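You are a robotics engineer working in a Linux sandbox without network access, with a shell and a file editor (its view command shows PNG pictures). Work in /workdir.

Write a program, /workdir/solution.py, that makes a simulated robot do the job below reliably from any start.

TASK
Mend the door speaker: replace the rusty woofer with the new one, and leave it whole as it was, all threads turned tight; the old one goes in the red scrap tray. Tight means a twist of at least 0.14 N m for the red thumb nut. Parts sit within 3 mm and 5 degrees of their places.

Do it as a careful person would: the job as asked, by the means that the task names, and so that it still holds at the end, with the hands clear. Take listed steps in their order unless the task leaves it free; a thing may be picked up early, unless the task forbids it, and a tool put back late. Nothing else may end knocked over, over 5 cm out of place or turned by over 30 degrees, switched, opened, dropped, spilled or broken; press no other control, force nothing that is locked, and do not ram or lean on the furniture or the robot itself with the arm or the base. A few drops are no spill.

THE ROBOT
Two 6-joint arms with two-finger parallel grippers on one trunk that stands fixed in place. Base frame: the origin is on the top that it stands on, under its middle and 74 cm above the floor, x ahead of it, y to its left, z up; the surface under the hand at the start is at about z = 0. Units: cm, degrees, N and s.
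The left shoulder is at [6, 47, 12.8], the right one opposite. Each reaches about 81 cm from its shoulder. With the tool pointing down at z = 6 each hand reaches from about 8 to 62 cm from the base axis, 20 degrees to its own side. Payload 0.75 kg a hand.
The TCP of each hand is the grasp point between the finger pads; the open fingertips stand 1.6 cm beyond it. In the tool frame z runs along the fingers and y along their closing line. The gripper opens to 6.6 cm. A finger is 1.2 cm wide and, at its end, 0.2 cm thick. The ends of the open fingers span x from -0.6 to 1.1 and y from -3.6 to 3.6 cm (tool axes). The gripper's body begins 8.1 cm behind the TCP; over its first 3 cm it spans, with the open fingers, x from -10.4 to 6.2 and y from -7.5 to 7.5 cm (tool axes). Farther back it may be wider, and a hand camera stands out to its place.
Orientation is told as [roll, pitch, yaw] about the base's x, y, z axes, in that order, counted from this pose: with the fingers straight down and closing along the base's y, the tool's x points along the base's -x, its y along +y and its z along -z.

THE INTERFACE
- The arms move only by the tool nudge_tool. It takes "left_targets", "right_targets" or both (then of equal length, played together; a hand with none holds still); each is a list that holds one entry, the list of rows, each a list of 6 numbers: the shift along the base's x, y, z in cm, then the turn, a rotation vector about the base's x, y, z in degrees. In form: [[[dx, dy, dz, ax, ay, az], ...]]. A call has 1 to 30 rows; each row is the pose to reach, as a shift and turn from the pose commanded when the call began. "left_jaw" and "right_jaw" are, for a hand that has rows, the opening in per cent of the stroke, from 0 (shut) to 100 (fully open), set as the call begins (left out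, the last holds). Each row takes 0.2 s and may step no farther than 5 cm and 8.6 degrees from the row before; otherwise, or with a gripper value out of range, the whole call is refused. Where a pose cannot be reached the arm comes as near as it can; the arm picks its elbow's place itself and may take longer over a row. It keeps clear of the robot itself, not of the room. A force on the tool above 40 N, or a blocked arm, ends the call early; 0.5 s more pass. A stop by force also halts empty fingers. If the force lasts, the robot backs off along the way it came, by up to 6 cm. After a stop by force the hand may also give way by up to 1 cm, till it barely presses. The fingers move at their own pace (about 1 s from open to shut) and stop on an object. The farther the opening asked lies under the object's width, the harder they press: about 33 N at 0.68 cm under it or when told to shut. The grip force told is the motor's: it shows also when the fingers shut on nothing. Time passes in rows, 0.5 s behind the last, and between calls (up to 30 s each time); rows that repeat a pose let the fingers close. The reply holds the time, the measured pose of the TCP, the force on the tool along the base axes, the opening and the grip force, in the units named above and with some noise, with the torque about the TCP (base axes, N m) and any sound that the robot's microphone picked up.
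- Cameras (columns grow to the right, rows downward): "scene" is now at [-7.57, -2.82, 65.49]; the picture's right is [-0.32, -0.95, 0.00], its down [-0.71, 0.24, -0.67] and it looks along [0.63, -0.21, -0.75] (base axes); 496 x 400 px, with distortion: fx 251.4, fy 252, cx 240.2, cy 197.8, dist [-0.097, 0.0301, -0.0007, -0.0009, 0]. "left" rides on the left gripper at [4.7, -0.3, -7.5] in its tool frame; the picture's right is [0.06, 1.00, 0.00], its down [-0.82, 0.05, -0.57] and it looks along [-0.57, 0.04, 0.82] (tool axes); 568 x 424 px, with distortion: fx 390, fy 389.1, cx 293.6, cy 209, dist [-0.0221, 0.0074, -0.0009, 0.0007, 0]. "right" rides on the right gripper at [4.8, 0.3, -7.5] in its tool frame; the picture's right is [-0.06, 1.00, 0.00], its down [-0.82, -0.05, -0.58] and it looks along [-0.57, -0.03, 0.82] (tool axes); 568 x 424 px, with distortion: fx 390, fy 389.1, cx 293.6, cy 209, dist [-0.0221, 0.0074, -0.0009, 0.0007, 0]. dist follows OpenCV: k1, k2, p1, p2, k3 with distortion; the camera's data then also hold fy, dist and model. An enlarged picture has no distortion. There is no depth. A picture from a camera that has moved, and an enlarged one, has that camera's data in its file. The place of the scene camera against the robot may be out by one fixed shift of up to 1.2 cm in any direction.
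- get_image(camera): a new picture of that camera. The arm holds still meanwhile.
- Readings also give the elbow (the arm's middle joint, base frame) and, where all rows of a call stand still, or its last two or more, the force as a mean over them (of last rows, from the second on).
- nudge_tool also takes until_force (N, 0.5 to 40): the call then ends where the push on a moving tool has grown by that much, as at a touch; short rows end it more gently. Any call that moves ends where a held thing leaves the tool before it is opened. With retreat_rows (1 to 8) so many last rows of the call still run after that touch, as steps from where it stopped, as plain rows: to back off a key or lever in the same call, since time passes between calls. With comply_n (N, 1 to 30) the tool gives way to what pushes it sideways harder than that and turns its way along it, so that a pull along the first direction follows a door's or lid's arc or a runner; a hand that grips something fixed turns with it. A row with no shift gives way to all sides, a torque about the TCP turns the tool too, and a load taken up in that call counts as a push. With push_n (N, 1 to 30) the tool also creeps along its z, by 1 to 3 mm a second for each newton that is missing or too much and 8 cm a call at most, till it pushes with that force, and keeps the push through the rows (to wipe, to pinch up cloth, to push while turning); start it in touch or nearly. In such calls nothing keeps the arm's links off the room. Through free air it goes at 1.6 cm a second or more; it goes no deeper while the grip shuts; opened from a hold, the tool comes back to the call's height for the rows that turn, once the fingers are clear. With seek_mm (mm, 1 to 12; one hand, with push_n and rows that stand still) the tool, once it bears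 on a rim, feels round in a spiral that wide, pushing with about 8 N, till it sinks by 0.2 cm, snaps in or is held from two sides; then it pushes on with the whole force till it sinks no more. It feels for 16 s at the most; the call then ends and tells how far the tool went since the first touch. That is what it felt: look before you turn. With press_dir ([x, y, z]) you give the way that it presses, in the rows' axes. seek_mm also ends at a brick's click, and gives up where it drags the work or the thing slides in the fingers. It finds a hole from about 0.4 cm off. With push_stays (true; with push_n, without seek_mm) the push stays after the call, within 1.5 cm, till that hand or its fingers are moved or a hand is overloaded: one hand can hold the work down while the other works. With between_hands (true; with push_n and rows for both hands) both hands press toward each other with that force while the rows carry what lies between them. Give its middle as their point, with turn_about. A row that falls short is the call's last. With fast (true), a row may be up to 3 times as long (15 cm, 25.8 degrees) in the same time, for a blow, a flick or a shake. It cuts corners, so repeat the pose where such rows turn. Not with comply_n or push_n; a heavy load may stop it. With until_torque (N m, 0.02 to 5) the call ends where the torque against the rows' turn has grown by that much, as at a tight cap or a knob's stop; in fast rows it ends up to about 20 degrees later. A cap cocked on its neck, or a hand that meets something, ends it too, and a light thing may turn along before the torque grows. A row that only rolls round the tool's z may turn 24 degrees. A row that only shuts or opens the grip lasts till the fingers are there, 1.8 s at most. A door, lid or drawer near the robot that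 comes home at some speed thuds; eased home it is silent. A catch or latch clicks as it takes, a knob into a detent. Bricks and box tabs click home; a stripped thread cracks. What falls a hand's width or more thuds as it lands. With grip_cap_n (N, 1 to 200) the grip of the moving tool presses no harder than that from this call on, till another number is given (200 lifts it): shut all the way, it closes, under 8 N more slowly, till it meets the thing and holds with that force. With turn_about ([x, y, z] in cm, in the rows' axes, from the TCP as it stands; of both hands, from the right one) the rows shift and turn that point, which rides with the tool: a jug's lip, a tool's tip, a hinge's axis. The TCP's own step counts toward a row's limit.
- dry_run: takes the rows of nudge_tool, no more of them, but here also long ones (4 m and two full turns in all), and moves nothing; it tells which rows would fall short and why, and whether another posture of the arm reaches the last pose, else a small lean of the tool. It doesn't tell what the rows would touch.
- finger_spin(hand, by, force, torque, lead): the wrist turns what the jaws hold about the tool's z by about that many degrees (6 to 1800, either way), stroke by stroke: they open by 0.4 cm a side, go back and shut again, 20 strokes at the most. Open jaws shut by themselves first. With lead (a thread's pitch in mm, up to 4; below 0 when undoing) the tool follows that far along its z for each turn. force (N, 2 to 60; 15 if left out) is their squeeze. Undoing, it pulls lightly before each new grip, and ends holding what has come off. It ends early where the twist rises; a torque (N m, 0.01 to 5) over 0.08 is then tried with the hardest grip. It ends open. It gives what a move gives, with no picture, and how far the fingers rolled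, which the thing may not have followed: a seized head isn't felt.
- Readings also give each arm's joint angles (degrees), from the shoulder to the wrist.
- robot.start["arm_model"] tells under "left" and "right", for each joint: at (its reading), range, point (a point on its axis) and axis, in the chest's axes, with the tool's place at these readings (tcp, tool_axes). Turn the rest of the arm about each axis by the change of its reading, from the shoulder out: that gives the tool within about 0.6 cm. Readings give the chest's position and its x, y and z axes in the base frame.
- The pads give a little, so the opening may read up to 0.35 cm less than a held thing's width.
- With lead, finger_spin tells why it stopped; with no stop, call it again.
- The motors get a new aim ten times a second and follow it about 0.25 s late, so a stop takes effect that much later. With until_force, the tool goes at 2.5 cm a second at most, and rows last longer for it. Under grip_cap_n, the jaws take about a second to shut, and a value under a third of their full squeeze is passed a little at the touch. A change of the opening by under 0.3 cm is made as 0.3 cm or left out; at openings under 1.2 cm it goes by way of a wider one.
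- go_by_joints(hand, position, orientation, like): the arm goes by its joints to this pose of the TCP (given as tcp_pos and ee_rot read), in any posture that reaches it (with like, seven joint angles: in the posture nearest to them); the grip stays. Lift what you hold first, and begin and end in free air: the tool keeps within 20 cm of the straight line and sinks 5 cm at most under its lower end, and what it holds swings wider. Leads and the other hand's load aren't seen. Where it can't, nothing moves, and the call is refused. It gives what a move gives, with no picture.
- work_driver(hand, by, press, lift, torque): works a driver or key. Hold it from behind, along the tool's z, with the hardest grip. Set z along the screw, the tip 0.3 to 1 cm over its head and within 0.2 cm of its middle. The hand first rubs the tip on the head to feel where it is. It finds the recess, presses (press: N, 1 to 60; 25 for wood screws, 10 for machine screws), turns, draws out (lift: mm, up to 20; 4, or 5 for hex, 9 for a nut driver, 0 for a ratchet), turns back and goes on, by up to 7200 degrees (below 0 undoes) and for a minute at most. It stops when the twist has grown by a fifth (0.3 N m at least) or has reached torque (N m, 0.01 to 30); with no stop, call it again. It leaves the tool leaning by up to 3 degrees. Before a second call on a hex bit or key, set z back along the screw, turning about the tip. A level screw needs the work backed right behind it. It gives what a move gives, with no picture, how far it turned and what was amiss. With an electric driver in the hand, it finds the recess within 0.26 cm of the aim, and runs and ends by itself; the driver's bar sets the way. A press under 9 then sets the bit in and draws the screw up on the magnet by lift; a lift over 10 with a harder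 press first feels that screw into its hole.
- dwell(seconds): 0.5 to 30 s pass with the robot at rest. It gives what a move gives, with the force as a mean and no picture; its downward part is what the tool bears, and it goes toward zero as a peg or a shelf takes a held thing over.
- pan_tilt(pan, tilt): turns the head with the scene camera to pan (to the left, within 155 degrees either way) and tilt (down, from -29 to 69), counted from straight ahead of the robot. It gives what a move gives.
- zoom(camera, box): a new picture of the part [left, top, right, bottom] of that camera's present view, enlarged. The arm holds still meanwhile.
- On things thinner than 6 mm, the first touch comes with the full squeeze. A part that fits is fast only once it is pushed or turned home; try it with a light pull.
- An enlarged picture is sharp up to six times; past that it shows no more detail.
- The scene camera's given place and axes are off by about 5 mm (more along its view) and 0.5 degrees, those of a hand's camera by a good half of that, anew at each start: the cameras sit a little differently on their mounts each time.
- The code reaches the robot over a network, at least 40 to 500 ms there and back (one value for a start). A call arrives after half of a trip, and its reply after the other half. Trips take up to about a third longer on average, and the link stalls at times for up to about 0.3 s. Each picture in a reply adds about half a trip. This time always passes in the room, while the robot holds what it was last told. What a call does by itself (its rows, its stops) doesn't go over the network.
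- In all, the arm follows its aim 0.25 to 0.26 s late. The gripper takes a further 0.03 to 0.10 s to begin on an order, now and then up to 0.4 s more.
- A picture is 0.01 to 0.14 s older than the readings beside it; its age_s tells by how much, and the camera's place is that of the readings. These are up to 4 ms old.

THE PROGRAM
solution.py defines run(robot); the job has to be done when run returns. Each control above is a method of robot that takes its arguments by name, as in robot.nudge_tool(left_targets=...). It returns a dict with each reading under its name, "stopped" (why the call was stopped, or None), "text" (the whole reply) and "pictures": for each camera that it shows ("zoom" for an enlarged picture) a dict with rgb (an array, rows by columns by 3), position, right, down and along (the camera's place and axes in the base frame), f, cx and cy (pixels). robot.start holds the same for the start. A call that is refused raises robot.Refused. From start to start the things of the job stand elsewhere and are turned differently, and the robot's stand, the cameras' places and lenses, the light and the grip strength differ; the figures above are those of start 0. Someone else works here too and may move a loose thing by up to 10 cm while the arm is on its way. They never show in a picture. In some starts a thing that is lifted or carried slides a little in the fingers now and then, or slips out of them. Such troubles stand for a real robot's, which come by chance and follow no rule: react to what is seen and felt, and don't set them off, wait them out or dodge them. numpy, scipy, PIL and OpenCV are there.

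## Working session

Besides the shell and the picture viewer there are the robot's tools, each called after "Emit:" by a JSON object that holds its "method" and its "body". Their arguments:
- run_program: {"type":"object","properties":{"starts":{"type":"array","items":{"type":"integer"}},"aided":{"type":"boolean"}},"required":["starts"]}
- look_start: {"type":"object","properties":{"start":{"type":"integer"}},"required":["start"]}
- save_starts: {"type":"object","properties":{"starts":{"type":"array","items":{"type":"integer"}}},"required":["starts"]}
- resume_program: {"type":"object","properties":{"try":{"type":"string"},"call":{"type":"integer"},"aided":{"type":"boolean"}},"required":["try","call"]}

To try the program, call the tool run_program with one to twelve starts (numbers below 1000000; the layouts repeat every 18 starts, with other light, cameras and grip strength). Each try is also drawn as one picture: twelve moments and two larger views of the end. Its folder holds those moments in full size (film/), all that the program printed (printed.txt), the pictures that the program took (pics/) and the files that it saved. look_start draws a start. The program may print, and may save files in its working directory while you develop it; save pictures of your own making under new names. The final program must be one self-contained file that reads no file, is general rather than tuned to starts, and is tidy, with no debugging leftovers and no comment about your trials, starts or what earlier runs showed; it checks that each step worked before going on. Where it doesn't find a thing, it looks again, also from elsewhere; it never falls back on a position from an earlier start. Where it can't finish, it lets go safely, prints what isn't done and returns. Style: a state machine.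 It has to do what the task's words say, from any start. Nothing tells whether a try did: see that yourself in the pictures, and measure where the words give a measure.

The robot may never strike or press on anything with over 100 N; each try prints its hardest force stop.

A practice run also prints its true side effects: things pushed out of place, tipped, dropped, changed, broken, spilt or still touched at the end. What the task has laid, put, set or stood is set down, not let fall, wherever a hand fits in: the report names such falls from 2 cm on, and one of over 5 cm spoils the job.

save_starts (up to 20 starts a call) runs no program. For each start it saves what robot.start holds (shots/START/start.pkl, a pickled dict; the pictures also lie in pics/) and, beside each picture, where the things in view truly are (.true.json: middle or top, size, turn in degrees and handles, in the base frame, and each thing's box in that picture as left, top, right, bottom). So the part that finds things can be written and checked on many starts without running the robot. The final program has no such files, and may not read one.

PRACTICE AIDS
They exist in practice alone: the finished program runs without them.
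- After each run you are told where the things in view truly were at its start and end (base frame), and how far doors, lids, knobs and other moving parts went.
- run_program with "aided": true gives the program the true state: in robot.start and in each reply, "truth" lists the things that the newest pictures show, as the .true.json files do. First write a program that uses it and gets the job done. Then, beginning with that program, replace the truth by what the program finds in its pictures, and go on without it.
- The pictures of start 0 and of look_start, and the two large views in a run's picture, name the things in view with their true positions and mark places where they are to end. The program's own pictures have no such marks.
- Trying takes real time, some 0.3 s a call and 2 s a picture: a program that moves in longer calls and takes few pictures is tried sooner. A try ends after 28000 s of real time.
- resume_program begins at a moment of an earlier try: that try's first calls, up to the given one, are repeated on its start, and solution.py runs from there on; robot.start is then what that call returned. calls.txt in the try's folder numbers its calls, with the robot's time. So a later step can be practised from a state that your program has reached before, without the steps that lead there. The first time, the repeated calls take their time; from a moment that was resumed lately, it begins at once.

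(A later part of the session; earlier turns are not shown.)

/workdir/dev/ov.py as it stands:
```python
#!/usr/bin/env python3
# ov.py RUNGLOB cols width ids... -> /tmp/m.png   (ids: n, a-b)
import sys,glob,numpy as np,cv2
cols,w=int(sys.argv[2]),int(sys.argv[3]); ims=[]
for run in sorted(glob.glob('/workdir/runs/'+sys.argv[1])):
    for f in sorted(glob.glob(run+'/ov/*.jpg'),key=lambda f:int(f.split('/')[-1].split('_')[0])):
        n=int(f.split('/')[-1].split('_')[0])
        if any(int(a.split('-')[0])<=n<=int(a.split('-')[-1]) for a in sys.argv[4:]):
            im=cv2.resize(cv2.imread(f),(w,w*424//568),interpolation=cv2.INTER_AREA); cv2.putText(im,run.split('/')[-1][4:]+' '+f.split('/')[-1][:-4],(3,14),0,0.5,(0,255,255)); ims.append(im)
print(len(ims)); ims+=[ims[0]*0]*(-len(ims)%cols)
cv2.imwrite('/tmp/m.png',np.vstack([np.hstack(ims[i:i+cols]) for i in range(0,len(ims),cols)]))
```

Emit:
{"method": "run_program", "body": {"starts": [16,17,18,19,20,21,22,23,24,25,26,27], "aided": true}}

```text
start 16: the program ran to its end; ended at 1009 s after 537 calls; force stops 0; side effects: none; picture: runs/030_start16/film.png
truly, at the start (base frame, cm): new woofer middle [31.3, 8.3, 3.6], turned -56.0 degrees; grey splash cover middle [33.8, -14.8, 8.1], turned -90.0 degrees; scrap top [37.8, -39.1, 1.6], turned -90.0 degrees; red scrap tray middle [37.8, -39.1, 2.6], turned -90.0 degrees; speaker baffle middle [33.8, -14.8, 3.5], turned -90.0 degrees; green work board middle [35.8, -14.8, 0.6], turned -90.0 degrees; green work shorts middle [33.2, 33.1, 3.4], its own corners (two of the hem, then the upper outer ends) [[32.2, 28.5, 0.1], [45.1, 29.4, 0.1], [45.0, 39.9, 0.5], [30.2, 42.4, 0.2]], the middle of its top edge [40.8, 35.1, 0.1], 18%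 lying open; speaker leaflet middle [62.3, -14.2, 13.3], turned -91.0 degrees
truly, at the end (base frame, cm): new woofer middle [33.2, -15.4, 6.7], turned -92.0 degrees; grey splash cover middle [33.2, -15.3, 8.1], turned -92.0 degrees; rusty woofer middle [37.9, -39.1, 4.0], turned -91.0 degrees; scrap top [37.8, -39.1, 1.6], turned -90.0 degrees; green work shorts middle [33.2, 33.1, 3.4], its own corners (two of the hem, then the upper outer ends) [[32.2, 28.5, 0.1], [45.1, 29.4, 0.1], [45.0, 39.9, 0.5], [30.2, 42.4, 0.2]], the middle of its top edge [40.8, 35.1, 0.1], 18% lying open; red scrap tray middle [37.8, -39.1, 2.6], turned -90.0 degrees; speaker baffle middle [33.2, -15.3, 3.5], turned -92.0 degrees; green work board middle [35.8, -14.8, 0.6], turned -90.0 degrees
The speaker is mended.

start 17: the program ran to its end; ended at 854 s after 500 calls; force stops 0; side effects: none; picture: runs/030_start17/film.png
truly, at the start (base frame, cm): new woofer middle [37.2, 8.1, 3.6], turned 116.0 degrees; grey splash cover middle [28.8, -14.8, 8.1], turned -90.0 degrees; scrap top [32.8, -39.1, 1.6], turned -90.0 degrees; green work shorts middle [28.2, 33.1, 3.4], its own corners (two of the hem, then the upper outer ends) [[27.2, 28.5, 0.1], [40.1, 29.4, 0.1], [40.0, 39.8, 0.5], [25.2, 42.4, 0.2]], the middle of its top edge [35.8, 35.1, 0.1], 18% lying open; red scrap tray middle [32.8, -39.1, 2.6], turned -90.0 degrees; speaker baffle middle [28.8, -14.8, 3.5], turned -90.0 degrees; green work board middle [30.8, -14.8, 0.6], turned -90.0 degrees; speaker leaflet middle [57.3, -12.1, 13.3], turned -89.0 degrees
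truly, at the end (base frame, cm): new woofer middle [28.5, -15.0, 6.7], turned -91.0 degrees; grey splash cover middle [28.5, -15.0, 8.1], turned -91.0 degrees; rusty woofer middle [33.2, -39.3, 4.0], turned -87.0 degrees; scrap top [32.8, -39.1, 1.6], turned -90.0 degrees; green work shorts middle [28.2, 33.1, 3.4], its own corners (two of the hem, then the upper outer ends) [[27.2, 28.5, 0.1], [40.1, 29.4, 0.1], [40.0, 39.8, 0.5], [25.2, 42.4, 0.2]], the middle of its top edge [35.8, 35.1, 0.1], 18% lying open; red scrap tray middle [32.8, -39.1, 2.6], turned -90.0 degrees; speaker baffle middle [28.5, -15.0, 3.5], turned -91.0 degrees; green work board middle [30.8, -14.8, 0.6], turned -90.0 degrees
Setback in fetch: the new woofer is not where it was
The speaker is mended.

start 18: the program ran to its end; ended at 796 s after 492 calls; force stops 0; side effects: none; picture: runs/030_start18/film.png
truly, at the start (base frame, cm): new woofer middle [35.9, 11.7, 3.6], turned -9.0 degrees; grey splash cover middle [33.8, -14.8, 8.1], turned -90.0 degrees; scrap top [37.8, -39.1, 1.6], turned -90.0 degrees; speaker baffle middle [33.8, -14.8, 3.5], turned -90.0 degrees; green work shorts middle [33.2, 33.1, 3.4], its own corners (two of the hem, then the upper outer ends) [[32.2, 28.5, 0.1], [45.1, 29.4, 0.1], [45.0, 39.9, 0.5], [30.2, 42.4, 0.2]], the middle of its top edge [40.8, 35.1, 0.1], 18% lying open; red scrap tray middle [37.8, -39.1, 2.6], turned -90.0 degrees; green work board middle [35.8, -14.8, 0.6], turned -90.0 degrees; speaker leaflet middle [63.2, -11.2, 13.3], turned -90.0 degrees
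truly, at the end (base frame, cm): new woofer middle [33.5, -15.1, 6.7], turned -91.0 degrees; grey splash cover middle [33.5, -15.1, 8.1], turned -92.0 degrees; rusty woofer middle [38.4, -39.3, 4.0], turned -92.0 degrees; scrap top [37.8, -39.1, 1.6], turned -90.0 degrees; green work shorts middle [33.2, 33.1, 3.4], its own corners (two of the hem, then the upper outer ends) [[32.2, 28.5, 0.1], [45.1, 29.4, 0.1], [45.0, 39.9, 0.5], [30.2, 42.4, 0.2]], the middle of its top edge [40.8, 35.1, 0.1], 18% lying open; red scrap tray middle [37.8, -39.1, 2.6], turned -90.0 degrees; speaker baffle middle [33.5, -15.1, 3.5], turned -91.0 degrees; green work board middle [35.8, -14.8, 0.6], turned -90.0 degrees
The speaker is mended.

start 19: the program ran to its end; ended at 790 s after 507 calls; force stops 0; side effects: none; picture: runs/030_start19/film.png
truly, at the start (base frame, cm): new woofer middle [32.2, 9.3, 3.6], turned -44.0 degrees; grey splash cover middle [28.8, -14.8, 8.1], turned -90.0 degrees; scrap top [32.8, -39.1, 1.6], turned -90.0 degrees; red scrap tray middle [32.8, -39.1, 2.6], turned -90.0 degrees; green work shorts middle [28.2, 33.1, 3.4], its own corners (two of the hem, then the upper outer ends) [[27.2, 28.5, 0.1], [40.1, 29.4, 0.1], [40.0, 39.9, 0.5], [25.2, 42.4, 0.2]], the middle of its top edge [35.8, 35.1, 0.1], 18% lying open; speaker baffle middle [28.8, -14.8, 3.5], turned -90.0 degrees; green work board middle [30.8, -14.8, 0.6], turned -90.0 degrees; speaker leaflet middle [57.2, -8.3, 13.3], turned -89.0 degrees
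truly, at the end (base frame, cm): new woofer middle [28.4, -15.1, 6.7], turned -91.0 degrees; grey splash cover middle [28.4, -15.2, 8.1], turned -91.0 degrees; rusty woofer middle [33.0, -39.4, 4.0], turned -91.0 degrees; scrap top [32.8, -39.1, 1.6], turned -90.0 degrees; green work shorts middle [28.2, 33.1, 3.4], its own corners (two of the hem, then the upper outer ends) [[27.2, 28.5, 0.1], [40.1, 29.4, 0.1], [40.0, 39.9, 0.5], [25.2, 42.4, 0.2]], the middle of its top edge [35.8, 35.1, 0.1], 18% lying open; red scrap tray middle [32.8, -39.1, 2.6], turned -90.0 degrees; speaker baffle middle [28.4, -15.2, 3.5], turned -91.0 degrees; green work board middle [30.8, -14.8, 0.6], turned -90.0 degrees
The speaker is mended.

start 20: the program ran to its end; ended at 946 s after 574 calls; force stops 0; side effects: none; picture: runs/030_start20/film.png
truly, at the start (base frame, cm): new woofer middle [37.7, 5.8, 3.6], turned 78.0 degrees; grey splash cover middle [33.8, -14.8, 8.1], turned -90.0 degrees; scrap top [37.8, -39.1, 1.6], turned -90.0 degrees; green work shorts middle [33.2, 33.1, 3.4], its own corners (two of the hem, then the upper outer ends) [[32.2, 28.5, 0.1], [45.1, 29.4, 0.1], [45.0, 39.9, 0.5], [30.2, 42.4, 0.2]], the middle of its top edge [40.8, 35.1, 0.1], 18% lying open; red scrap tray middle [37.8, -39.1, 2.6], turned -90.0 degrees; speaker baffle middle [33.8, -14.8, 3.5], turned -90.0 degrees; green work board middle [35.8, -14.8, 0.6], turned -90.0 degrees
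truly, at the end (base frame, cm): new woofer middle [33.3, -15.2, 6.7], turned -91.0 degrees; grey splash cover middle [33.3, -15.2, 8.1], turned -91.0 degrees; rusty woofer middle [38.2, -39.3, 4.0], turned -91.0 degrees; scrap top [37.8, -39.1, 1.6], turned -90.0 degrees; green work shorts middle [33.2, 33.1, 3.4], its own corners (two of the hem, then the upper outer ends) [[32.2, 28.5, 0.1], [45.1, 29.4, 0.1], [45.0, 39.9, 0.5], [30.2, 42.4, 0.2]], the middle of its top edge [40.8, 35.1, 0.1], 18% lying open; red scrap tray middle [37.8, -39.1, 2.6], turned -90.0 degrees; speaker baffle middle [33.3, -15.2, 3.5], turned -91.0 degrees; green work board middle [35.8, -14.8, 0.6], turned -90.0 degrees
The speaker is mended.

start 21: the program ran to its end; ended at 804 s after 517 calls; force stops 0; side effects: none; picture: runs/030_start21/film.png
truly, at the start (base frame, cm): new woofer middle [33.6, 11.7, 3.6], turned -26.0 degrees; grey splash cover middle [33.8, -14.8, 8.1], turned -90.0 degrees; scrap top [37.8, -39.1, 1.6], turned -90.0 degrees; speaker baffle middle [33.8, -14.8, 3.5], turned -90.0 degrees; red scrap tray middle [37.8, -39.1, 2.6], turned -90.0 degrees; green work board middle [35.8, -14.8, 0.6], turned -90.0 degrees; speaker leaflet middle [62.8, -13.8, 13.3], turned -90.0 degrees; green work shorts middle [33.2, 33.1, 3.4], its own corners (two of the hem, then the upper outer ends) [[32.2, 28.5, 0.1], [45.1, 29.4, 0.1], [45.0, 39.9, 0.5], [30.2, 42.4, 0.2]], the middle of its top edge [40.8, 35.1, 0.1], 18% lying open
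truly, at the end (base frame, cm): new woofer middle [33.6, -15.6, 6.7], turned -91.0 degrees; grey splash cover middle [33.5, -15.7, 8.1], turned -90.0 degrees; rusty woofer middle [38.1, -39.2, 4.0], turned -91.0 degrees; scrap top [37.9, -39.1, 1.6], turned -90.0 degrees; green work shorts middle [33.2, 33.1, 3.4], its own corners (two of the hem, then the upper outer ends) [[32.2, 28.5, 0.1], [45.1, 29.4, 0.1], [45.0, 39.9, 0.5], [30.2, 42.4, 0.2]], the middle of its top edge [40.8, 35.1, 0.1], 18% lying open; red scrap tray middle [37.9, -39.1, 2.6], turned -90.0 degrees; speaker baffle middle [33.5, -15.7, 3.5], turned -91.0 degrees; green work board middle [35.8, -14.8, 0.6], turned -90.0 degrees
The speaker is mended.

start 22: the program ran to its end; ended at 997 s after 629 calls; force stops 1, the hardest at 53 N; side effects: sp pod was pushed out of place; picture: runs/030_start22/film.png
truly, at the start (base frame, cm): new woofer middle [29.3, 11.8, 3.6], turned 80.0 degrees; grey splash cover middle [28.8, -14.8, 8.1], turned -90.0 degrees; scrap top [32.8, -39.1, 1.6], turned -90.0 degrees; red scrap tray middle [32.8, -39.1, 2.6], turned -90.0 degrees; green work shorts middle [28.2, 33.1, 3.4], its own corners (two of the hem, then the upper outer ends) [[27.2, 28.5, 0.1], [40.1, 29.4, 0.1], [40.0, 39.9, 0.5], [25.2, 42.4, 0.2]], the middle of its top edge [35.8, 35.1, 0.1], 18% lying open; speaker baffle middle [28.8, -14.8, 3.5], turned -90.0 degrees; green work board middle [30.8, -14.8, 0.6], turned -90.0 degrees; speaker leaflet middle [57.1, -11.4, 13.3], turned -88.0 degrees
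truly, at the end (base frame, cm): new woofer middle [9.0, -16.4, 6.1], turned -88.0 degrees; grey splash cover middle [9.0, -16.4, 7.5], turned -88.0 degrees; rusty woofer middle [33.3, -39.3, 4.0], turned -90.0 degrees; speaker baffle middle [9.3, -16.4, 2.9], turned -88.0 degrees; green work board middle [30.9, -14.7, 0.6], turned -90.0 degrees; green work shorts middle [28.2, 33.1, 3.4], its own corners (two of the hem, then the upper outer ends) [[27.2, 28.5, 0.1], [40.1, 29.4, 0.1], [40.0, 39.9, 0.5], [25.2, 42.4, 0.2]], the middle of its top edge [35.8, 35.1, 0.1], 18% lying open; red scrap tray middle [32.9, -39.0, 2.6], turned -90.0 degrees
Setback in close: the cover is not where it was
Setback in recover: the cover is not where it was
Setback in recover: the cover is not where it was
Setback in close: the cover is not where it was
Setback in close: the cover does not snap home
Setback in close: the cover does not snap home
Setback in close: the cover is not where it was
Not done: cover back on

start 23: the program ran to its end; ended at 946 s after 473 calls; force stops 0; side effects: none; picture: runs/030_start23/film.png
truly, at the start (base frame, cm): new woofer middle [28.2, 11.7, 3.6], turned 76.0 degrees; grey splash cover middle [28.8, -14.8, 8.1], turned -90.0 degrees; scrap top [32.8, -39.1, 1.6], turned -90.0 degrees; red scrap tray middle [32.8, -39.1, 2.6], turned -90.0 degrees; green work shorts middle [28.2, 33.1, 3.4], its own corners (two of the hem, then the upper outer ends) [[27.2, 28.5, 0.1], [40.1, 29.4, 0.1], [40.0, 39.8, 0.5], [25.2, 42.4, 0.2]], the middle of its top edge [35.8, 35.1, 0.1], 18% lying open; speaker baffle middle [28.8, -14.8, 3.5], turned -90.0 degrees; green work board middle [30.8, -14.8, 0.6], turned -90.0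 degrees; speaker leaflet middle [57.2, -12.6, 13.3], turned -87.0 degrees
truly, at the end (base frame, cm): new woofer middle [28.5, -15.0, 6.7], turned -91.0 degrees; grey splash cover middle [28.5, -15.0, 8.1], turned -91.0 degrees; rusty woofer middle [33.0, -39.1, 4.0], turned -90.0 degrees; scrap top [32.8, -39.1, 1.6], turned -90.0 degrees; green work shorts middle [28.2, 33.1, 3.4], its own corners (two of the hem, then the upper outer ends) [[27.2, 28.5, 0.1], [40.1, 29.4, 0.1], [40.0, 39.8, 0.5], [25.2, 42.4, 0.2]], the middle of its top edge [35.8, 35.1, 0.1], 18% lying open; red scrap tray middle [32.8, -39.1, 2.6], turned -90.0 degrees; speaker baffle middle [28.5, -15.0, 3.5], turned -91.0 degrees; green work board middle [30.8, -14.8, 0.6], turned -90.0 degrees
The speaker is mended.

start 24: the program ran to its end; ended at 803 s after 501 calls; force stops 0; side effects: none; picture: runs/030_start24/film.png
truly, at the start (base frame, cm): new woofer middle [37.5, 7.2, 3.6], turned 41.0 degrees; grey splash cover middle [33.8, -14.8, 8.1], turned -90.0 degrees; scrap top [37.8, -39.1, 1.6], turned -90.0 degrees; red scrap tray middle [37.8, -39.1, 2.6], turned -90.0 degrees; green work shorts middle [33.2, 33.1, 3.4], its own corners (two of the hem, then the upper outer ends) [[32.2, 28.5, 0.1], [45.1, 29.4, 0.1], [45.0, 39.9, 0.5], [30.2, 42.4, 0.2]], the middle of its top edge [40.8, 35.1, 0.1], 18% lying open; speaker leaflet middle [61.2, -20.2, 13.3], turned -90.0 degrees; speaker baffle middle [33.8, -14.8, 3.5], turned -90.0 degrees; green work board middle [35.8, -14.8, 0.6], turned -90.0 degrees
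truly, at the end (base frame, cm): new woofer middle [33.5, -14.9, 6.7], turned -90.0 degrees; grey splash cover middle [33.5, -15.0, 8.1], turned -90.0 degrees; rusty woofer middle [38.1, -39.2, 4.0], turned -91.0 degrees; scrap top [37.8, -39.1, 1.6], turned -90.0 degrees; green work shorts middle [33.2, 33.1, 3.4], its own corners (two of the hem, then the upper outer ends) [[32.2, 28.5, 0.1], [45.1, 29.4, 0.1], [45.0, 39.9, 0.5], [30.2, 42.4, 0.2]], the middle of its top edge [40.8, 35.1, 0.1], 18% lying open; red scrap tray middle [37.8, -39.1, 2.6], turned -90.0 degrees; speaker baffle middle [33.5, -15.0, 3.5], turned -90.0 degrees; green work board middle [35.8, -14.8, 0.6], turned -90.0 degrees
The speaker is mended.

start 25: the program ran to its end; ended at 1003 s after 539 calls; force stops 0; side effects: none; picture: runs/030_start25/film.png
truly, at the start (base frame, cm): new woofer middle [36.5, 17.8, 3.6], turned 113.0 degrees; grey splash cover middle [33.8, -9.8, 8.1], turned -90.0 degrees; scrap top [37.8, -34.1, 1.6], turned -90.0 degrees; red scrap tray middle [37.8, -34.1, 2.6], turned -90.0 degrees; speaker baffle middle [33.8, -9.8, 3.5], turned -90.0 degrees; green work board middle [35.8, -9.8, 0.6], turned -90.0 degrees; speaker leaflet middle [61.9, -7.3, 13.3], turned -91.0 degrees; green work shorts middle [33.2, 38.1, 3.4], its own corners (two of the hem, then the upper outer ends) [[32.2, 33.5, 0.1], [45.1, 34.4, 0.1], [45.0, 44.8, 0.5], [30.2, 47.4, 0.2]], the middle of its top edge [40.8, 40.1, 0.1], 18% lying open
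truly, at the end (base frame, cm): new woofer middle [33.2, -10.2, 6.7], turned -90.0 degrees; grey splash cover middle [33.2, -10.3, 8.1], turned -90.0 degrees; rusty woofer middle [38.0, -34.1, 4.0], turned -90.0 degrees; scrap top [37.8, -34.1, 1.6], turned -90.0 degrees; green work shorts middle [33.2, 38.1, 3.4], its own corners (two of the hem, then the upper outer ends) [[32.2, 33.5, 0.1], [45.1, 34.4, 0.1], [45.0, 44.8, 0.5], [30.2, 47.4, 0.2]], the middle of its top edge [40.8, 40.1, 0.1], 18% lying open; red scrap tray middle [37.8, -34.1, 2.6], turned -90.0 degrees; speaker baffle middle [33.2, -10.3, 3.5], turned -90.0 degrees; green work board middle [35.8, -9.8, 0.6], turned -90.0 degrees
The speaker is mended.

start 26: the program ran to its end; ended at 791 s after 523 calls; force stops 0; side effects: none; picture: runs/030_start26/film.png
truly, at the start (base frame, cm): new woofer middle [31.6, 10.1, 3.6], turned 19.0 degrees; grey splash cover middle [33.8, -9.8, 8.1], turned -90.0 degrees; scrap top [37.8, -34.1, 1.6], turned -90.0 degrees; red scrap tray middle [37.8, -34.1, 2.6], turned -90.0 degrees; speaker baffle middle [33.8, -9.8, 3.5], turned -90.0 degrees; green work board middle [35.8, -9.8, 0.6], turned -90.0 degrees; speaker leaflet middle [62.6, -8.7, 13.3], turned -88.0 degrees; green work shorts middle [33.2, 38.1, 3.4], its own corners (two of the hem, then the upper outer ends) [[32.2, 33.5, 0.1], [45.1, 34.4, 0.1], [45.0, 44.8, 0.5], [30.2, 47.4, 0.2]], the middle of its top edge [40.8, 40.1, 0.1], 18% lying open
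truly, at the end (base frame, cm): new woofer middle [33.5, -9.9, 6.7], turned -90.0 degrees; grey splash cover middle [33.4, -10.0, 8.1], turned -90.0 degrees; rusty woofer middle [38.0, -34.3, 4.0], turned -90.0 degrees; scrap top [37.8, -34.1, 1.6], turned -90.0 degrees; green work shorts middle [33.2, 38.1, 3.4], its own corners (two of the hem, then the upper outer ends) [[32.2, 33.5, 0.1], [45.1, 34.4, 0.1], [45.0, 44.8, 0.5], [30.2, 47.4, 0.2]], the middle of its top edge [40.8, 40.1, 0.1], 18% lying open; red scrap tray middle [37.8, -34.1, 2.6], turned -90.0 degrees; speaker baffle middle [33.4, -10.0, 3.5], turned -90.0 degrees; green work board middle [35.8, -9.8, 0.6], turned -90.0 degrees
Setback in fetch: stopped in row 6 (left hand): the held thing left the tool; the commanded pose is now the measured one
The speaker is mended.

start 27: the program ran to its end; ended at 921 s after 514 calls; force stops 0; side effects: none; picture: runs/030_start27/film.png
truly, at the start (base frame, cm): new woofer middle [38.4, 10.8, 3.6], turned 36.0 degrees; grey splash cover middle [33.8, -14.8, 8.1], turned -90.0 degrees; scrap top [37.8, -39.1, 1.6], turned -90.0 degrees; red scrap tray middle [37.8, -39.1, 2.6], turned -90.0 degrees; green work shorts middle [33.2, 33.1, 3.4], its own corners (two of the hem, then the upper outer ends) [[32.2, 28.5, 0.1], [45.1, 29.4, 0.1], [45.0, 39.9, 0.5], [30.2, 42.4, 0.2]], the middle of its top edge [40.8, 35.1, 0.1], 18% lying open; speaker baffle middle [33.8, -14.8, 3.5], turned -90.0 degrees; green work board middle [35.8, -14.8, 0.6], turned -90.0 degrees; speaker leaflet middle [63.0, -13.8, 13.3], turned -90.0 degrees
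truly, at the end (base frame, cm): new woofer middle [33.7, -15.1, 6.7], turned -91.0 degrees; grey splash cover middle [33.7, -15.1, 8.1], turned -91.0 degrees; rusty woofer middle [38.0, -39.2, 4.0], turned -91.0 degrees; scrap top [37.8, -39.1, 1.6], turned -90.0 degrees; green work shorts middle [33.2, 33.1, 3.4], its own corners (two of the hem, then the upper outer ends) [[32.2, 28.5, 0.1], [45.1, 29.4, 0.1], [45.0, 39.9, 0.5], [30.2, 42.4, 0.2]], the middle of its top edge [40.8, 35.1, 0.1], 18% lying open; red scrap tray middle [37.8, -39.1, 2.6], turned -90.0 degrees; speaker baffle middle [33.7, -15.1, 3.5], turned -91.0 degrees; green work board middle [35.8, -14.8, 0.6], turned -90.0 degrees
The speaker is mended.
```

```bash
cd /workdir; sed -n '/^=== close/,$p' runs/030_start22/out.txt | grep -v "stops so far: [0-9]*\(, the hardest at [0-9]* N\)\?$" | grep -v "^ *miss" | sed "s/np.float64//g; s/  */ /g" | cut -c1-210 | head -90
```

```text
=== close call 460 t 783.0 offsets [ 0.18 -0.44 0.22 2.22 -2.21 4.05] [-0.28 -0.6 0.67 -0.24 0.31 -1.22]
 461 t784.8 nudge_ r {'rows': 3, 'to': [-0.05, -0.13, 2.73, -0.02, -0.06, -0.16], 'right_jaw': 60.6060606060606} p [28.84, -9.29, 12.67] [-3.2, -0.8, 10.7] F [0.2, 1.0, -5.7] Tz -0.03 w 4.02 0.0 
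 462 t790.0 nudge_ r {'rows': 22, 'to': [-19.32, -14.26, -1.63, -4.59, 2.38, 84.63], 'right_jaw': 60.6060606060606} p [9.79, -23.23, 12.69] [-1.5, 3.0, 94.8] F [2.6, 9.1, -0.2] Tz 0.0 w 4.02 0.1 
 see 463 right cover: ok 99/120 d[ 0.08 -0.02 -0.1 -0.08 -0.1 -0.06] 95/119 d[ 0.1 -0.02 -0.1 -0.07 -0.06 -0.19] -> [ 9.04 -22.4 -0.01 -0.01 -0. -89.4 ]
 464 t792.1 nudge_ r {'rows': 5, 'to': [-0.03, 0.27, -2.82, -0.48, 0.18, 0.53]} p [9.66, -23.13, 10.43] [-1.6, 2.5, 95.4] F [0.1, 0.2, 4.7] Tz -0.04 w 4.02 0.0 
 see 465 right cover: ok 91/120 d[ 0.04 -0.02 -0.03 -0.07 -0.05 0. ] 90/120 d[ 0.06 -0.02 -0.02 -0.07 -0.03 0.03] -> [ 9.04 -22.4 -0.02 -0.01 -0. -89.39]
 466 t794.3 nudge_ r {'rows': 5, 'to': [0.06, -0.1, -2.45, -0.44, 0.3, 0.02]} p [9.61, -23.19, 8.04] [-1.0, 2.8, 96.1] F [-0.8, 0.7, 5.0] Tz -0.01 w 4.02 0.1 
 467 t795.4 nudge_ r {'rows': 2, 'to': [0.08, -0.01, -0.17, 0.54, -0.34, -0.5]} p [9.65, -23.16, 7.84] [-1.2, 2.5, 95.9] F [-1.1, 0.8, 4.9] Tz -0.02 w 4.02 0.0 
 468 t796.9 nudge_ r {'rows': 2, 'to': [0.0, 0.0, 0.0, 0.0, 0.0, 0.0], 'right_jaw': 0.0} p [9.65, -23.16, 7.71] [-1.3, 2.3, 95.7] F [-1.4, 1.7, 8.3] Tz 0.05 w 1.35 33.1 
 469 t798.6 nudge_ r {'rows': 5, 'to': [0.03, 0.41, 2.25, 1.8, -0.26, -0.08]} p [9.66, -23.17, 9.1] [-1.6, 2.5, 95.6] F [0.3, 1.5, -8.3] Tz -0.04 w 1.35 33.0 
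 see 470 right cover: ok 40/53 d[ 0.01 -0.01 -0.01 0.13 -0.04 0.07] 40/53 d[ 0.01 -0.01 -0.01 0.13 -0.05 0.08] -> right hand [ 0.15 -0.03 7.88 -0.99 0.17 -179.91]
 471 t800.3 nudge_ r {'rows': 3, 'to': [0.03, -0.05, 1.27, -0.06, -0.06, -0.11]} p [9.71, -23.19, 10.36] [-1.7, 2.6, 95.4] F [0.1, 1.2, -9.2] Tz 0.03 w 1.35 33.2 
 472 t803.2 nudge_ r {'rows': 11, 'to': [5.11, 1.75, 7.42, -1.51, 0.59, -0.64]} p [14.75, -21.25, 18.3] [-1.2, 2.6, 94.8] F [-3.0, -7.2, -5.5] Tz 0.01 w 1.35 32.9 
 473 t807.1 nudge_ r {'rows': 16, 'to': [14.13, 5.22, -0.03, -0.2, 0.94, -0.67]} p [28.84, -15.83, 18.16] [0.0, 2.9, 94.0] F [-5.3, -5.4, -3.3] Tz -0.01 w 1.35 32.9 
 474 t809.1 nudge_ r {'rows': 6, 'to': [-0.23, -0.11, -5.11, 0.02, 0.12, 0.65]} p [28.78, -15.94, 13.34] [-0.1, 2.7, 94.5] F [1.6, 0.8, 2.8] Tz 0.02 w 1.35 32.9 
 475 t810.2 nudge_ r {'rows': 2, 'to': [-0.02, 0.03, -0.22, 0.03, 0.06, -0.22]} p [28.77, -15.95, 13.16] [-0.1, 2.7, 94.5] F [1.0, 0.9, 3.5] Tz 0.0 w 1.35 33.3 
 see 476 right cover: ok 36/53 d[-0. -0. 0. 0.01 -0.01 -0.02] 34/58 d[-0.01 0. -0. 0.13 -0.06 -0.35] -> right hand [ 0.15 -0.03 7.88 -1. 0.18 -179.89]
 see 478 scene cover: ok 241/245 d[-0.01 -0.13 0.01 -0.06 0.07 0.05] -> right hand [ 0.14 -0.02 7.88 -0.95 0.15 -179.92]
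 see 478 scene baffle: ok 222/288 d[ 0.11 -0.03 0. 0.01 -0.06 0.28] 221/288 d[ 0.11 -0.03 0.01 0.01 -0.04 0.31] -> [ 28.47 -14.93 1.21 0.03 -0.1 -89.74]
 479 t812.7 nudge_ r {'rows': 2, 'to': [0.09, -0.04, -0.14, -0.02, -0.34, 0.33]} p [28.72, -15.98, 13.07] [-0.1, 2.7, 94.5] F [0.7, 0.7, 2.1] Tz -0.03 w 1.35 32.6 
 480 t813.8 nudge_ r {'rows': 2, 'to': [0.11, 0.01, 0.0, 0.04, -0.28, 0.32]} p [28.84, -15.91, 12.95] [-0.4, 2.6, 94.8] F [-0.1, 1.0, 1.8] Tz -0.05 w 1.35 33.1 
 481 t814.9 nudge_ r {'rows': 2, 'to': [-0.12, -0.09, 0.0, -0.22, 0.4, -0.05]} p [28.74, -16.08, 12.73] [-0.2, 2.8, 94.9] F [-1.6, -2.4, 0.6] Tz 0.02 w 1.35 33.1 
 482 t816.0 nudge_ r {'rows': 2, 'to': [0.06, 0.19, 0.3, 0.31, -0.1, -0.7]} p [28.69, -16.07, 12.76] [-0.1, 2.8, 94.7] F [-6.1, -8.1, -3.9] Tz 0.03 w 1.35 33.5 
 483 t817.5 nudge_ r {'rows': 4, 'to': [0.03, -0.02, -0.73, -0.64, 0.27, 0.09]} p [28.7, -16.0, 12.61] [0.1, 2.9, 94.6] F [-3.0, -5.1, 0.8] Tz 0.06 w 1.35 33.7 
REL tap False cover [ 0.09 -0.11 0.6 -0.21 -0.22 -0.2 ] [([28.1, -15.4, 8.6], -91.0, 0), ([28.2, -15.4, 3.5], -90.0, 0)]
 484 t819.0 nudge_ r {'rows': 4, 'to': [0.09, -0.0, 2.06, 1.96, -1.6, 0.35]} p [28.83, -15.99, 13.04] [-0.2, 2.9, 94.8] F [0.7, 1.0, -7.3] Tz 0.0 w 1.35 32.7 
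 see 485 right cover: ok 32/53 d[-0. 0.01 0. 0.01 0.01 0. ] 35/58 d[-0.02 0.02 -0. 0.22 0.05 -0.38] -> right hand [ 0.14 -0.02 7.88 -0.93 0.16 -179.92]
 see 487 scene cover: ok 239/244 d[-0.03 -0.01 0.05 0.01 0.09 0. ] -> right hand [ 0.14 -0.02 7.87 -0.88 0.16 -179.92]
 see 487 scene baffle: ok 251/290 d[ 0.06 -0.02 0.01 0.01 -0.04 0.03] 251/290 d[ 0.07 -0.03 0.01 0.01 -0.04 0.03] -> [ 28.46 -14.96 1.22 0.02 -0.12 -89.72]
 488 t821.4 nudge_ r {'rows': 2, 'to': [-0.04, 0.06, -0.06, 0.08, 0.14, -0.03]} p [28.84, -15.96, 13.13] [-0.2, 2.8, 94.7] F [1.9, 2.2, -5.4] Tz -0.02 w 1.35 33.2 
 489 t822.5 nudge_ r {'rows': 2, 'to': [-0.17, -0.16, -0.47, -0.22, 0.25, 0.1]} p [28.84, -15.98, 13.0] [-0.3, 2.7, 94.7] F [6.3, 9.1, -0.8] Tz 0.0 w 1.35 33.3 
 490 t823.6 nudge_ r {'rows': 2, 'to': [-0.21, 0.02, -0.0, -0.21, 0.25, 0.27]} p [28.68, -16.01, 12.94] [0.1, 2.6, 95.1] F [5.9, 8.4, -1.5] Tz 0.02 w 1.35 32.9 
 491 t824.7 nudge_ r {'rows': 2, 'to': [0.2, 0.15, 0.01, 0.38, -0.66, -0.3]} p [28.76, -15.97, 12.93] [-0.3, 2.6, 95.1] F [3.7, 4.7, -1.9] Tz -0.01 w 1.35 33.3 
 492 t826.4 nudge_ r {'rows': 5, 'to': [0.02, 0.02, -1.91, -2.33, 1.64, 0.19]} p [28.81, -15.87, 12.19] [0.1, 3.1, 94.9] F [-2.8, -3.6, 2.7] Tz 0.01 w 1.35 33.6 
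 493 t827.7 nudge_ r {'rows': 3, 'to': [0.02, 0.02, -0.35, -0.34, 0.24, 0.0]} p [28.82, -15.86, 12.16] [0.1, 3.1, 94.9] F [-1.7, -4.8, 7.3] Tz 0.0 w 1.35 32.7 
REL tap True cover [-0.05 0.02 0.16 -0.16 -0.33 0.06] [([28.2, -15.3, 8.2], -90.0, 0), ([28.2, -15.4, 3.5], -90.0, 0)]
 see 494 right cover: ok 35/54 d[ 0. -0.01 -0. -0.01 -0.02 -0.02] 35/53 d[ 0. -0.01 -0. -0.03 -0.14 -0.29] -> right hand [ 0.14 -0.02 7.87 -0.9 0.14 -179.9 ]
 see 496 scene cover: ok 241/244 d[-0.01 -0.05 0. -0.06 0.02 0.04] -> right hand [ 0.14 -0.01 7.87 -0.89 0.12 -179.91]
 see 496 scene baffle: ok 220/222 d[ 0.04 -0.02 0.01 0.01 -0.03 0. ] -> [ 28.45 -14.97 1.22 0.01 -0.14 -89.72]
 497 t831.9 nudge_ r {'rows': 12, 'to': [0.0, 0.0, 0.0, 0.0, 0.0, 0.0], 'push_n': 30, 'press_dir': [0, 0, -1]} p [28.81, -15.95, 12.02] [-0.5, 2.6, 94.9] F [-5.9, -9.3, 35.6] Tz -0.07 w 1.35 33.0 
 > heard: snap
 498 t834.2 nudge_ r {'rows': 8, 'to': [0.0, 0.0, 0.0, 0.0, 0.0, 0.0], 'push_n': 1, 'press_dir': [0, 0, -1]} p [28.82, -15.91, 12.02] [0.3, 3.5, 94.9] F [-3.6, -8.4, 2.8] Tz 0.03 w 1.35 32.9 
 see 499 right cover: NO 21/52 d[-0. 0.01 0. -0. 0. -0. ] 31/58 d[-0.09 0.03 0.02 0.27 0.71 -0.18] -> right hand [ 0.14 -0.01 7.87 -0.89 0.12 -179.91]
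SETBACK close Lost('the cover is not where it was') call 499
=== recover call 499 t 834.2 offsets [ 0.2 -0.41 0.15 2.21 -2.19 4.04] [-0.31 -0.62 0.7 -0.24 0.31 -1.23]
 500 t836.1 nudge_ r {'rows': 4, 'to': [0.05, 0.06, 1.85, 0.94, -0.69, -0.07]} p [28.59, -15.97, 12.38] [0.8, 4.4, 94.8] F [-4.3, -7.1, -14.7] Tz 0.02 w 1.35 33.1 
 see 501 right cover: NO 31/57 d[-0.13 0.05 0.02 0.41 1.04 -0.22] 31/57 d[-0.13 0.05 0.02 0.41 1.03 -0.21] -> right hand [ 0.14 -0.01 7.87 -0.89 0.12 -179.91]
SETBACK recover Lost('the cover is not where it was') call 501
=== recover call 501 t 836.1 offsets [ 0.2 -0.41 0.15 2.21 -2.19 4.04] [-0.31 -0.62 0.7 -0.24 0.31 -1.23]
 502 t838.1 nudge_ r {'rows': 4, 'to': [-0.11, 0.03, 1.01, -0.03, -0.06, -0.12]} p [28.57, -15.96, 13.1] [1.2, 4.9, 94.7] F [-2.8, -4.1, -14.6] Tz -0.01 w 1.35 33.5 
 see 503 right cover: NO 31/57 d[-0.13 0.05 0.02 0.43 1.03 -0.24] 31/57 d[-0.13 0.05 0.02 0.44 1.03 -0.26] -> right hand [ 0.14 -0.01 7.87 -0.89 0.12 -179.91]
SETBACK recover Lost('the cover is not where it was') call 503
=== recover call 503 t 838.1 offsets [ 0.2 -0.41 0.15 2.21 -2.19 4.04] [-0.31 -0.62 0.7 -0.24 0.31 -1.23]
 504 t840.0 nudge_ r {'rows': 4, 'to': [-0.04, -0.03, 1.0, -0.0, -0.02, -0.12]} p [28.59, -15.96, 13.83] [1.5, 5.3, 94.7] F [-1.1, -2.7, -16.1] Tz 0.02 w 1.35 32.6 
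 see 505 right cover: ok 29/57 d[-0.13 0.05 0.02 0.39 1.01 -0.2 ] 35/58 d[-0.14 0.06 0.02 0.72 1.06 -1.01] -> right hand [ -0. -0.07 7.86 0.77 1.25 -178.9 ]
=== close call 506 t 840.0 offsets [ 0.2 -0.41 0.15 2.21 -2.19 4.04] [-0.31 -0.62 0.7 -0.24 0.31 -1.23]
 see 507 right cover: ok 33/59 d[ 0. -0. 0. -0.04 -0.02 0.11] 32/58 d[ 0.02 -0.01 0.01 -0.33 -0.11 0.77] -> right hand [ -0. -0.07 7.86 0.73 1.18 -179.01]
 508 t842.4 nudge_ r {'rows': 2, 'to': [0.11, -0.18, -0.82, 1.06, -0.4, 1.07]} p [28.7, -15.89, 13.11] [1.3, 4.2, 95.7] F [6.6, 10.3, -9.8] Tz -0.03 w 1.35 32.9 
 509 t843.5 nudge_ r {'rows': 2, 'to': [0.12, -0.06, -0.28, 0.09, -0.32, 0.0]} p [28.79, -16.01, 12.73] [1.2, 4.0, 95.6] F [6.8, 10.4, -9.9] Tz -0.06 w 1.35 33.3 
 see 510 right cover: ok 37/59 d[-0. -0. 0. -0.04 -0. 0.07] 38/58 d[-0. -0.01 0. -0.17 -0.05 0.29] -> right hand [ -0. -0.07 7.86 0.72 1.13 -179.08]
 see 512 scene cover: ok 240/253 d[ 0.02 -0.03 0.04 -0.22 -0.13 0.69] -> right hand [ -0. -0.06 7.85 0.53 0.85 -179.63]
 see 512 scene baffle: ok 204/221 d[ 0.18 0.25 0.04 -0.02 -0.04 0.71] -> [ 28.54 -15.04 1.23 -0.01 -0.17 -89.11]
 513 t845.7 nudge_ r {'rows': 2, 'to': [0.02, 0.03, 0.01, 0.47, -0.74, -0.08]} p [28.99, -16.03, 12.54] [0.4, 4.0, 95.6] F [8.0, 11.1, -10.2] Tz -0.02 w 1.35 32.8 
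 514 t846.8 nudge_ r {'rows': 2, 'to': [-0.15, 0.03, -0.03, 0.25, 0.32, 0.24]} p [28.83, -15.94, 12.49] [0.6, 3.7, 95.8] F [6.5, 10.4, -11.4] Tz 0.03 w 1.35 33.6 
 515 t847.9 nudge_ r {'rows': 2, 'to': [0.11, -0.24, 0.11, -0.35, 0.02, -0.56]} p [28.8, -16.01, 12.45] [0.6, 3.8, 95.5] F [5.1, 8.3, -14.1] Tz 0.0 w 1.35 33.1 
 516 t849.0 nudge_ r {'rows': 2, 'to': [0.18, 0.13, 0.14, 0.62, -0.51, 0.29]} p [28.94, -15.97, 12.49] [0.1, 3.7, 95.6] F [5.5, 9.6, -12.9] Tz -0.03 w 1.35 33.4 
 517 t850.3 nudge_ r {'rows': 3, 'to': [-0.08, 0.11, -2.22, -2.68, 1.9, 0.0]} p [28.9, -15.96, 12.19] [0.5, 4.0, 95.6] F [-1.7, -2.6, -7.8] Tz 0.05 w 1.35 32.9 
 518 t851.6 nudge_ r {'rows': 3, 'to': [-0.01, -0.01, -0.34, -0.41, 0.29, 0.0]} p [28.89, -15.97, 12.08] [0.6, 4.0, 95.5] F [-1.6, -4.3, -4.5] Tz 0.03 w 1.35 33.4 
REL tap True cover [-0.02 -0.01 0.08 -0.16 -0.34 -0.15] [([28.3, -15.4, 8.1], -90.0, 0), ([28.3, -15.4, 3.5], -90.0, 0)]
 see 519 right cover: ok 35/58 d[-0. 0. 0. -0. 0.03 0. ] 30/57 d[ 0. 0. 0. -0.04 0.21 0.02] -> right hand [ -0. -0.06 7.85 0.57 0.84 -179.63]
 see 521 scene cover: ok 242/245 d[-0.03 -0.05 0. -0.02 0.07 0.03] -> right hand [ -0. -0.06 7.85 0.61 0.83 -179.64]
 see 521 scene baffle: ok 219/221 d[ 0.02 -0.01 0.01 0.01 -0.03 -0.08] -> [ 28.53 -15.05 1.24 -0.03 -0.19 -89.18]
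 522 t855.7 nudge_ r {'rows': 12, 'to': [0.0, 0.0, 0.0, 0.0, 0.0, 0.0], 'push_n': 30, 'press_dir': [0, 0, -1]} p [28.87, -15.96, 12.01] [0.0, 3.2, 95.5] F [-2.7, -5.5, 22.8] Tz -0.03 w 1.35 33.1 
 523 t858.0 nudge_ r {'rows': 8, 'to': [0.0, 0.0, 0.0, 0.0, 0.0, 0.0], 'push_n': 1, 'press_dir': [0, 0, -1]} p [28.82, -16.01, 12.05] [0.9, 4.3, 95.5] F [-4.7, -5.2, -5.6] Tz -0.02 w 1.35 32.9 
 see 524 right cover: NO 29/58 d[-0. 0.01 -0. -0. 0. -0.01] 34/57 d[-0.04 0.04 0.01 0.34 0.39 -0.3 ] -> right hand [ -0. -0.06 7.85 0.61 0.83 -179.64]
SETBACK close Lost('the cover is not where it was') call 524
=== recover call 524 t 858.0 offsets [ 0.2 -0.41 0.16 2.21 -2.18 4.03] [-0.31 -0.62 0.7 -0.24 0.31 -1.24]
 525 t860.0 nudge_ r {'rows': 4, 'to': [0.05, 0.06, 1.85, 0.93, -0.68, -0.07]} p [28.73, -16.12, 12.53] [1.4, 4.9, 95.5] F [-2.2, -3.6, -15.4] Tz 0.03 w 1.35 33.1 
 see 526 right cover: ok 35/57 d[-0.05 0.05 0.01 0.38 0.41 -0.33] 35/57 d[-0.05 0.05 0.01 0.38 0.41 -0.33] -> right hand [ -0.05 -0.1 7.85 1.25 1.42 -179.31]
=== close call 527 t 860.0 offsets [ 0.2 -0.41 0.16 2.21 -2.18 4.03] [-0.31 -0.62 0.7 -0.24 0.31 -1.24]
 see 528 right cover: ok 35/57 d[ 0. 0. 0. -0.01 0.01 0.01] 31/57 d[ 0.01 -0. 0.01 -0.06 0.08 0.15] -> right hand [ -0.05 -0.1 7.84 1.27 1.4 -179.32]
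 529 t862.4 nudge_ r {'rows': 2, 'to': [0.2, 0.01, 0.95, 0.8, -0.53, 0.43]} p [28.84, -15.98, 13.01] [1.4, 4.8, 95.8] F [0.2, -1.0, -16.8] Tz 0.03 w 1.35 33.5 
 530 t863.5 nudge_ r {'rows': 2, 'to': [-0.1, -0.25, -0.28, 0.25, -0.2, 0.08]} p [28.86, -15.95, 12.86] [1.2, 4.5, 96.3] F [7.7, 11.2, -9.9] Tz 0.0 w 1.35 32.6 
 see 531 right cover: ok 35/58 d[ 0. -0. -0. -0.01 0.01 -0. ] 33/57 d[ 0. -0. -0. -0.01 0. -0.02] -> right hand [ -0.05 -0.1 7.84 1.28 1.39 -179.32]
 see 533 scene cover: ok 243/249 d[ 0.03 -0.05 0.01 -0.08 -0.03 0.27] -> right hand [ -0.05 -0.1 7.84 1.24 1.31 -179.51]
 see 533 scene baffle: ok 200/221 d[ 0.1 0.27 0.04 -0.02 -0.05 0.74] -> [ 28.63 -15.08 1.25 -0.06 -0.22 -88.54]
 534 t865.6 nudge_ r {'rows': 2, 'to': [0.13, -0.1, -0.09, 0.41, -0.46, 0.02]} p [28.96, -16.0, 12.59] [0.7, 4.4, 96.4] F [7.9, 12.3, -10.7] Tz -0.03 w 1.35 33.6 
 535 t866.8 nudge_ r {'rows': 2, 'to': [-0.04, -0.14, 0.12, -0.12, 0.31, -0.12]} p [29.05, -16.12, 12.68] [0.7, 4.3, 96.1] F [6.8, 9.6, -13.1] Tz 0.03 w 1.35 33.2 
 536 t867.9 nudge_ r {'rows': 2, 'to': [-0.25, 0.38, 0.12, 0.6, -0.27, 0.69]} p [28.83, -16.03, 12.83] [0.6, 4.1, 96.5] F [6.4, 7.7, -13.4] Tz 0.01 w 1.35 33.0 
 537 t869.0 nudge_ r {'rows': 2, 'to': [0.23, 0.1, 0.19, -0.09, 0.16, -0.23]} p [28.87, -15.96, 12.95] [0.5, 4.0, 96.6] F [0.3, 0.6, -17.0] Tz 0.01 w 1.35 32.9 
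```

View /workdir/runs/030_start22/film.png

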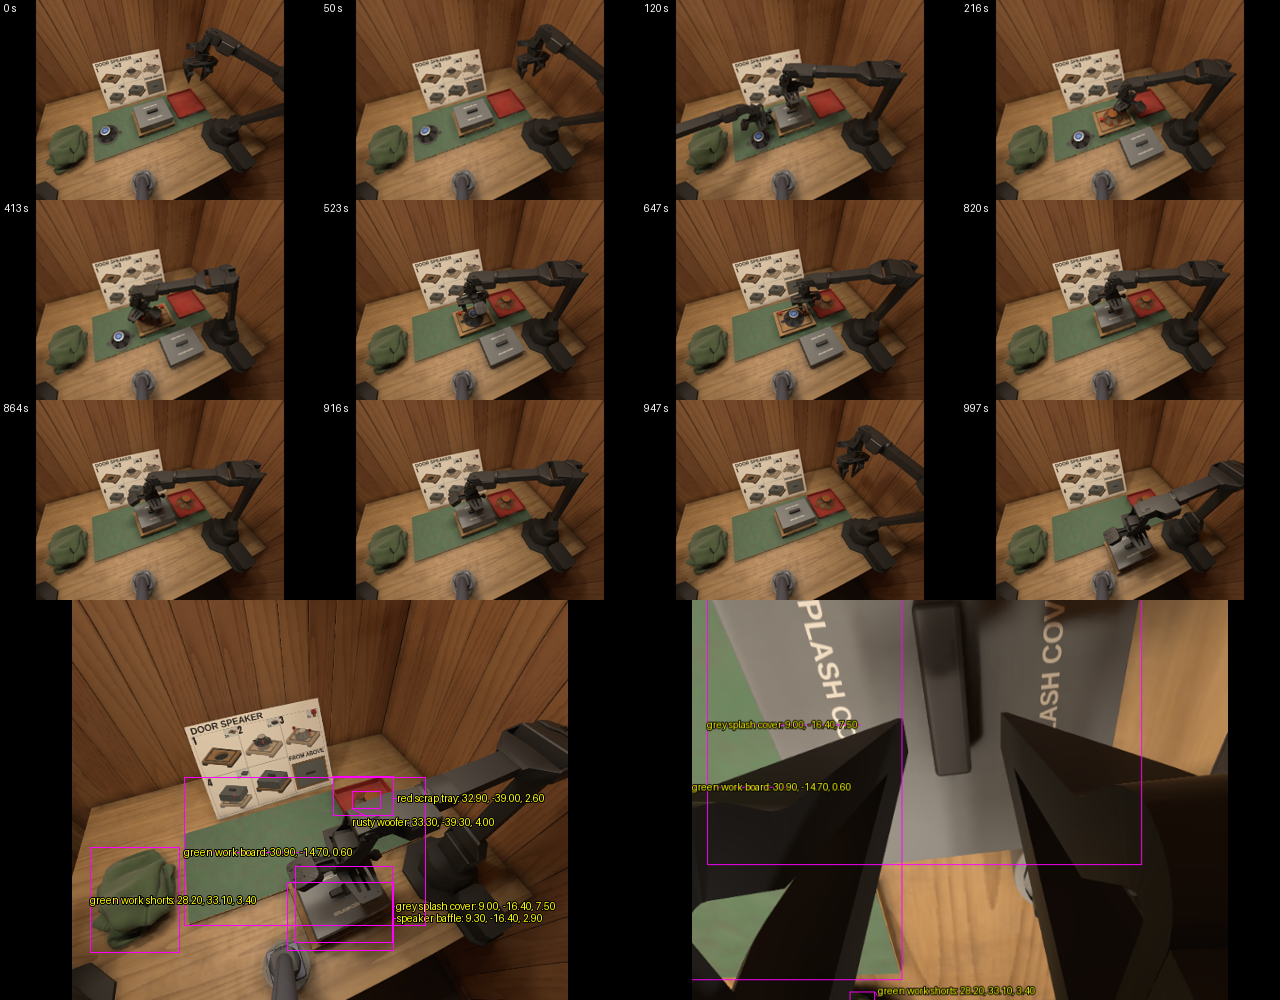

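```bash
cd /workdir && python3 dev/ov.py '030_start22' 2 760 470 499 463 465; grep -h -E "see [0-9]+ right cover" runs/030_*/out.txt | grep "right hand" | python3 -c "
import sys,re,numpy as np
s=[max(int(a)/max(int(b),1) for a,b in re.findall(r'(\d+)/(\d+)',l)) for l in sys.stdin]; print(len(s),np.percentile(s,[0,5,25,50,75,100]).round(2))"
```

```text
4
105 [0.53 0.56 0.61 0.72 0.88 0.97]
```

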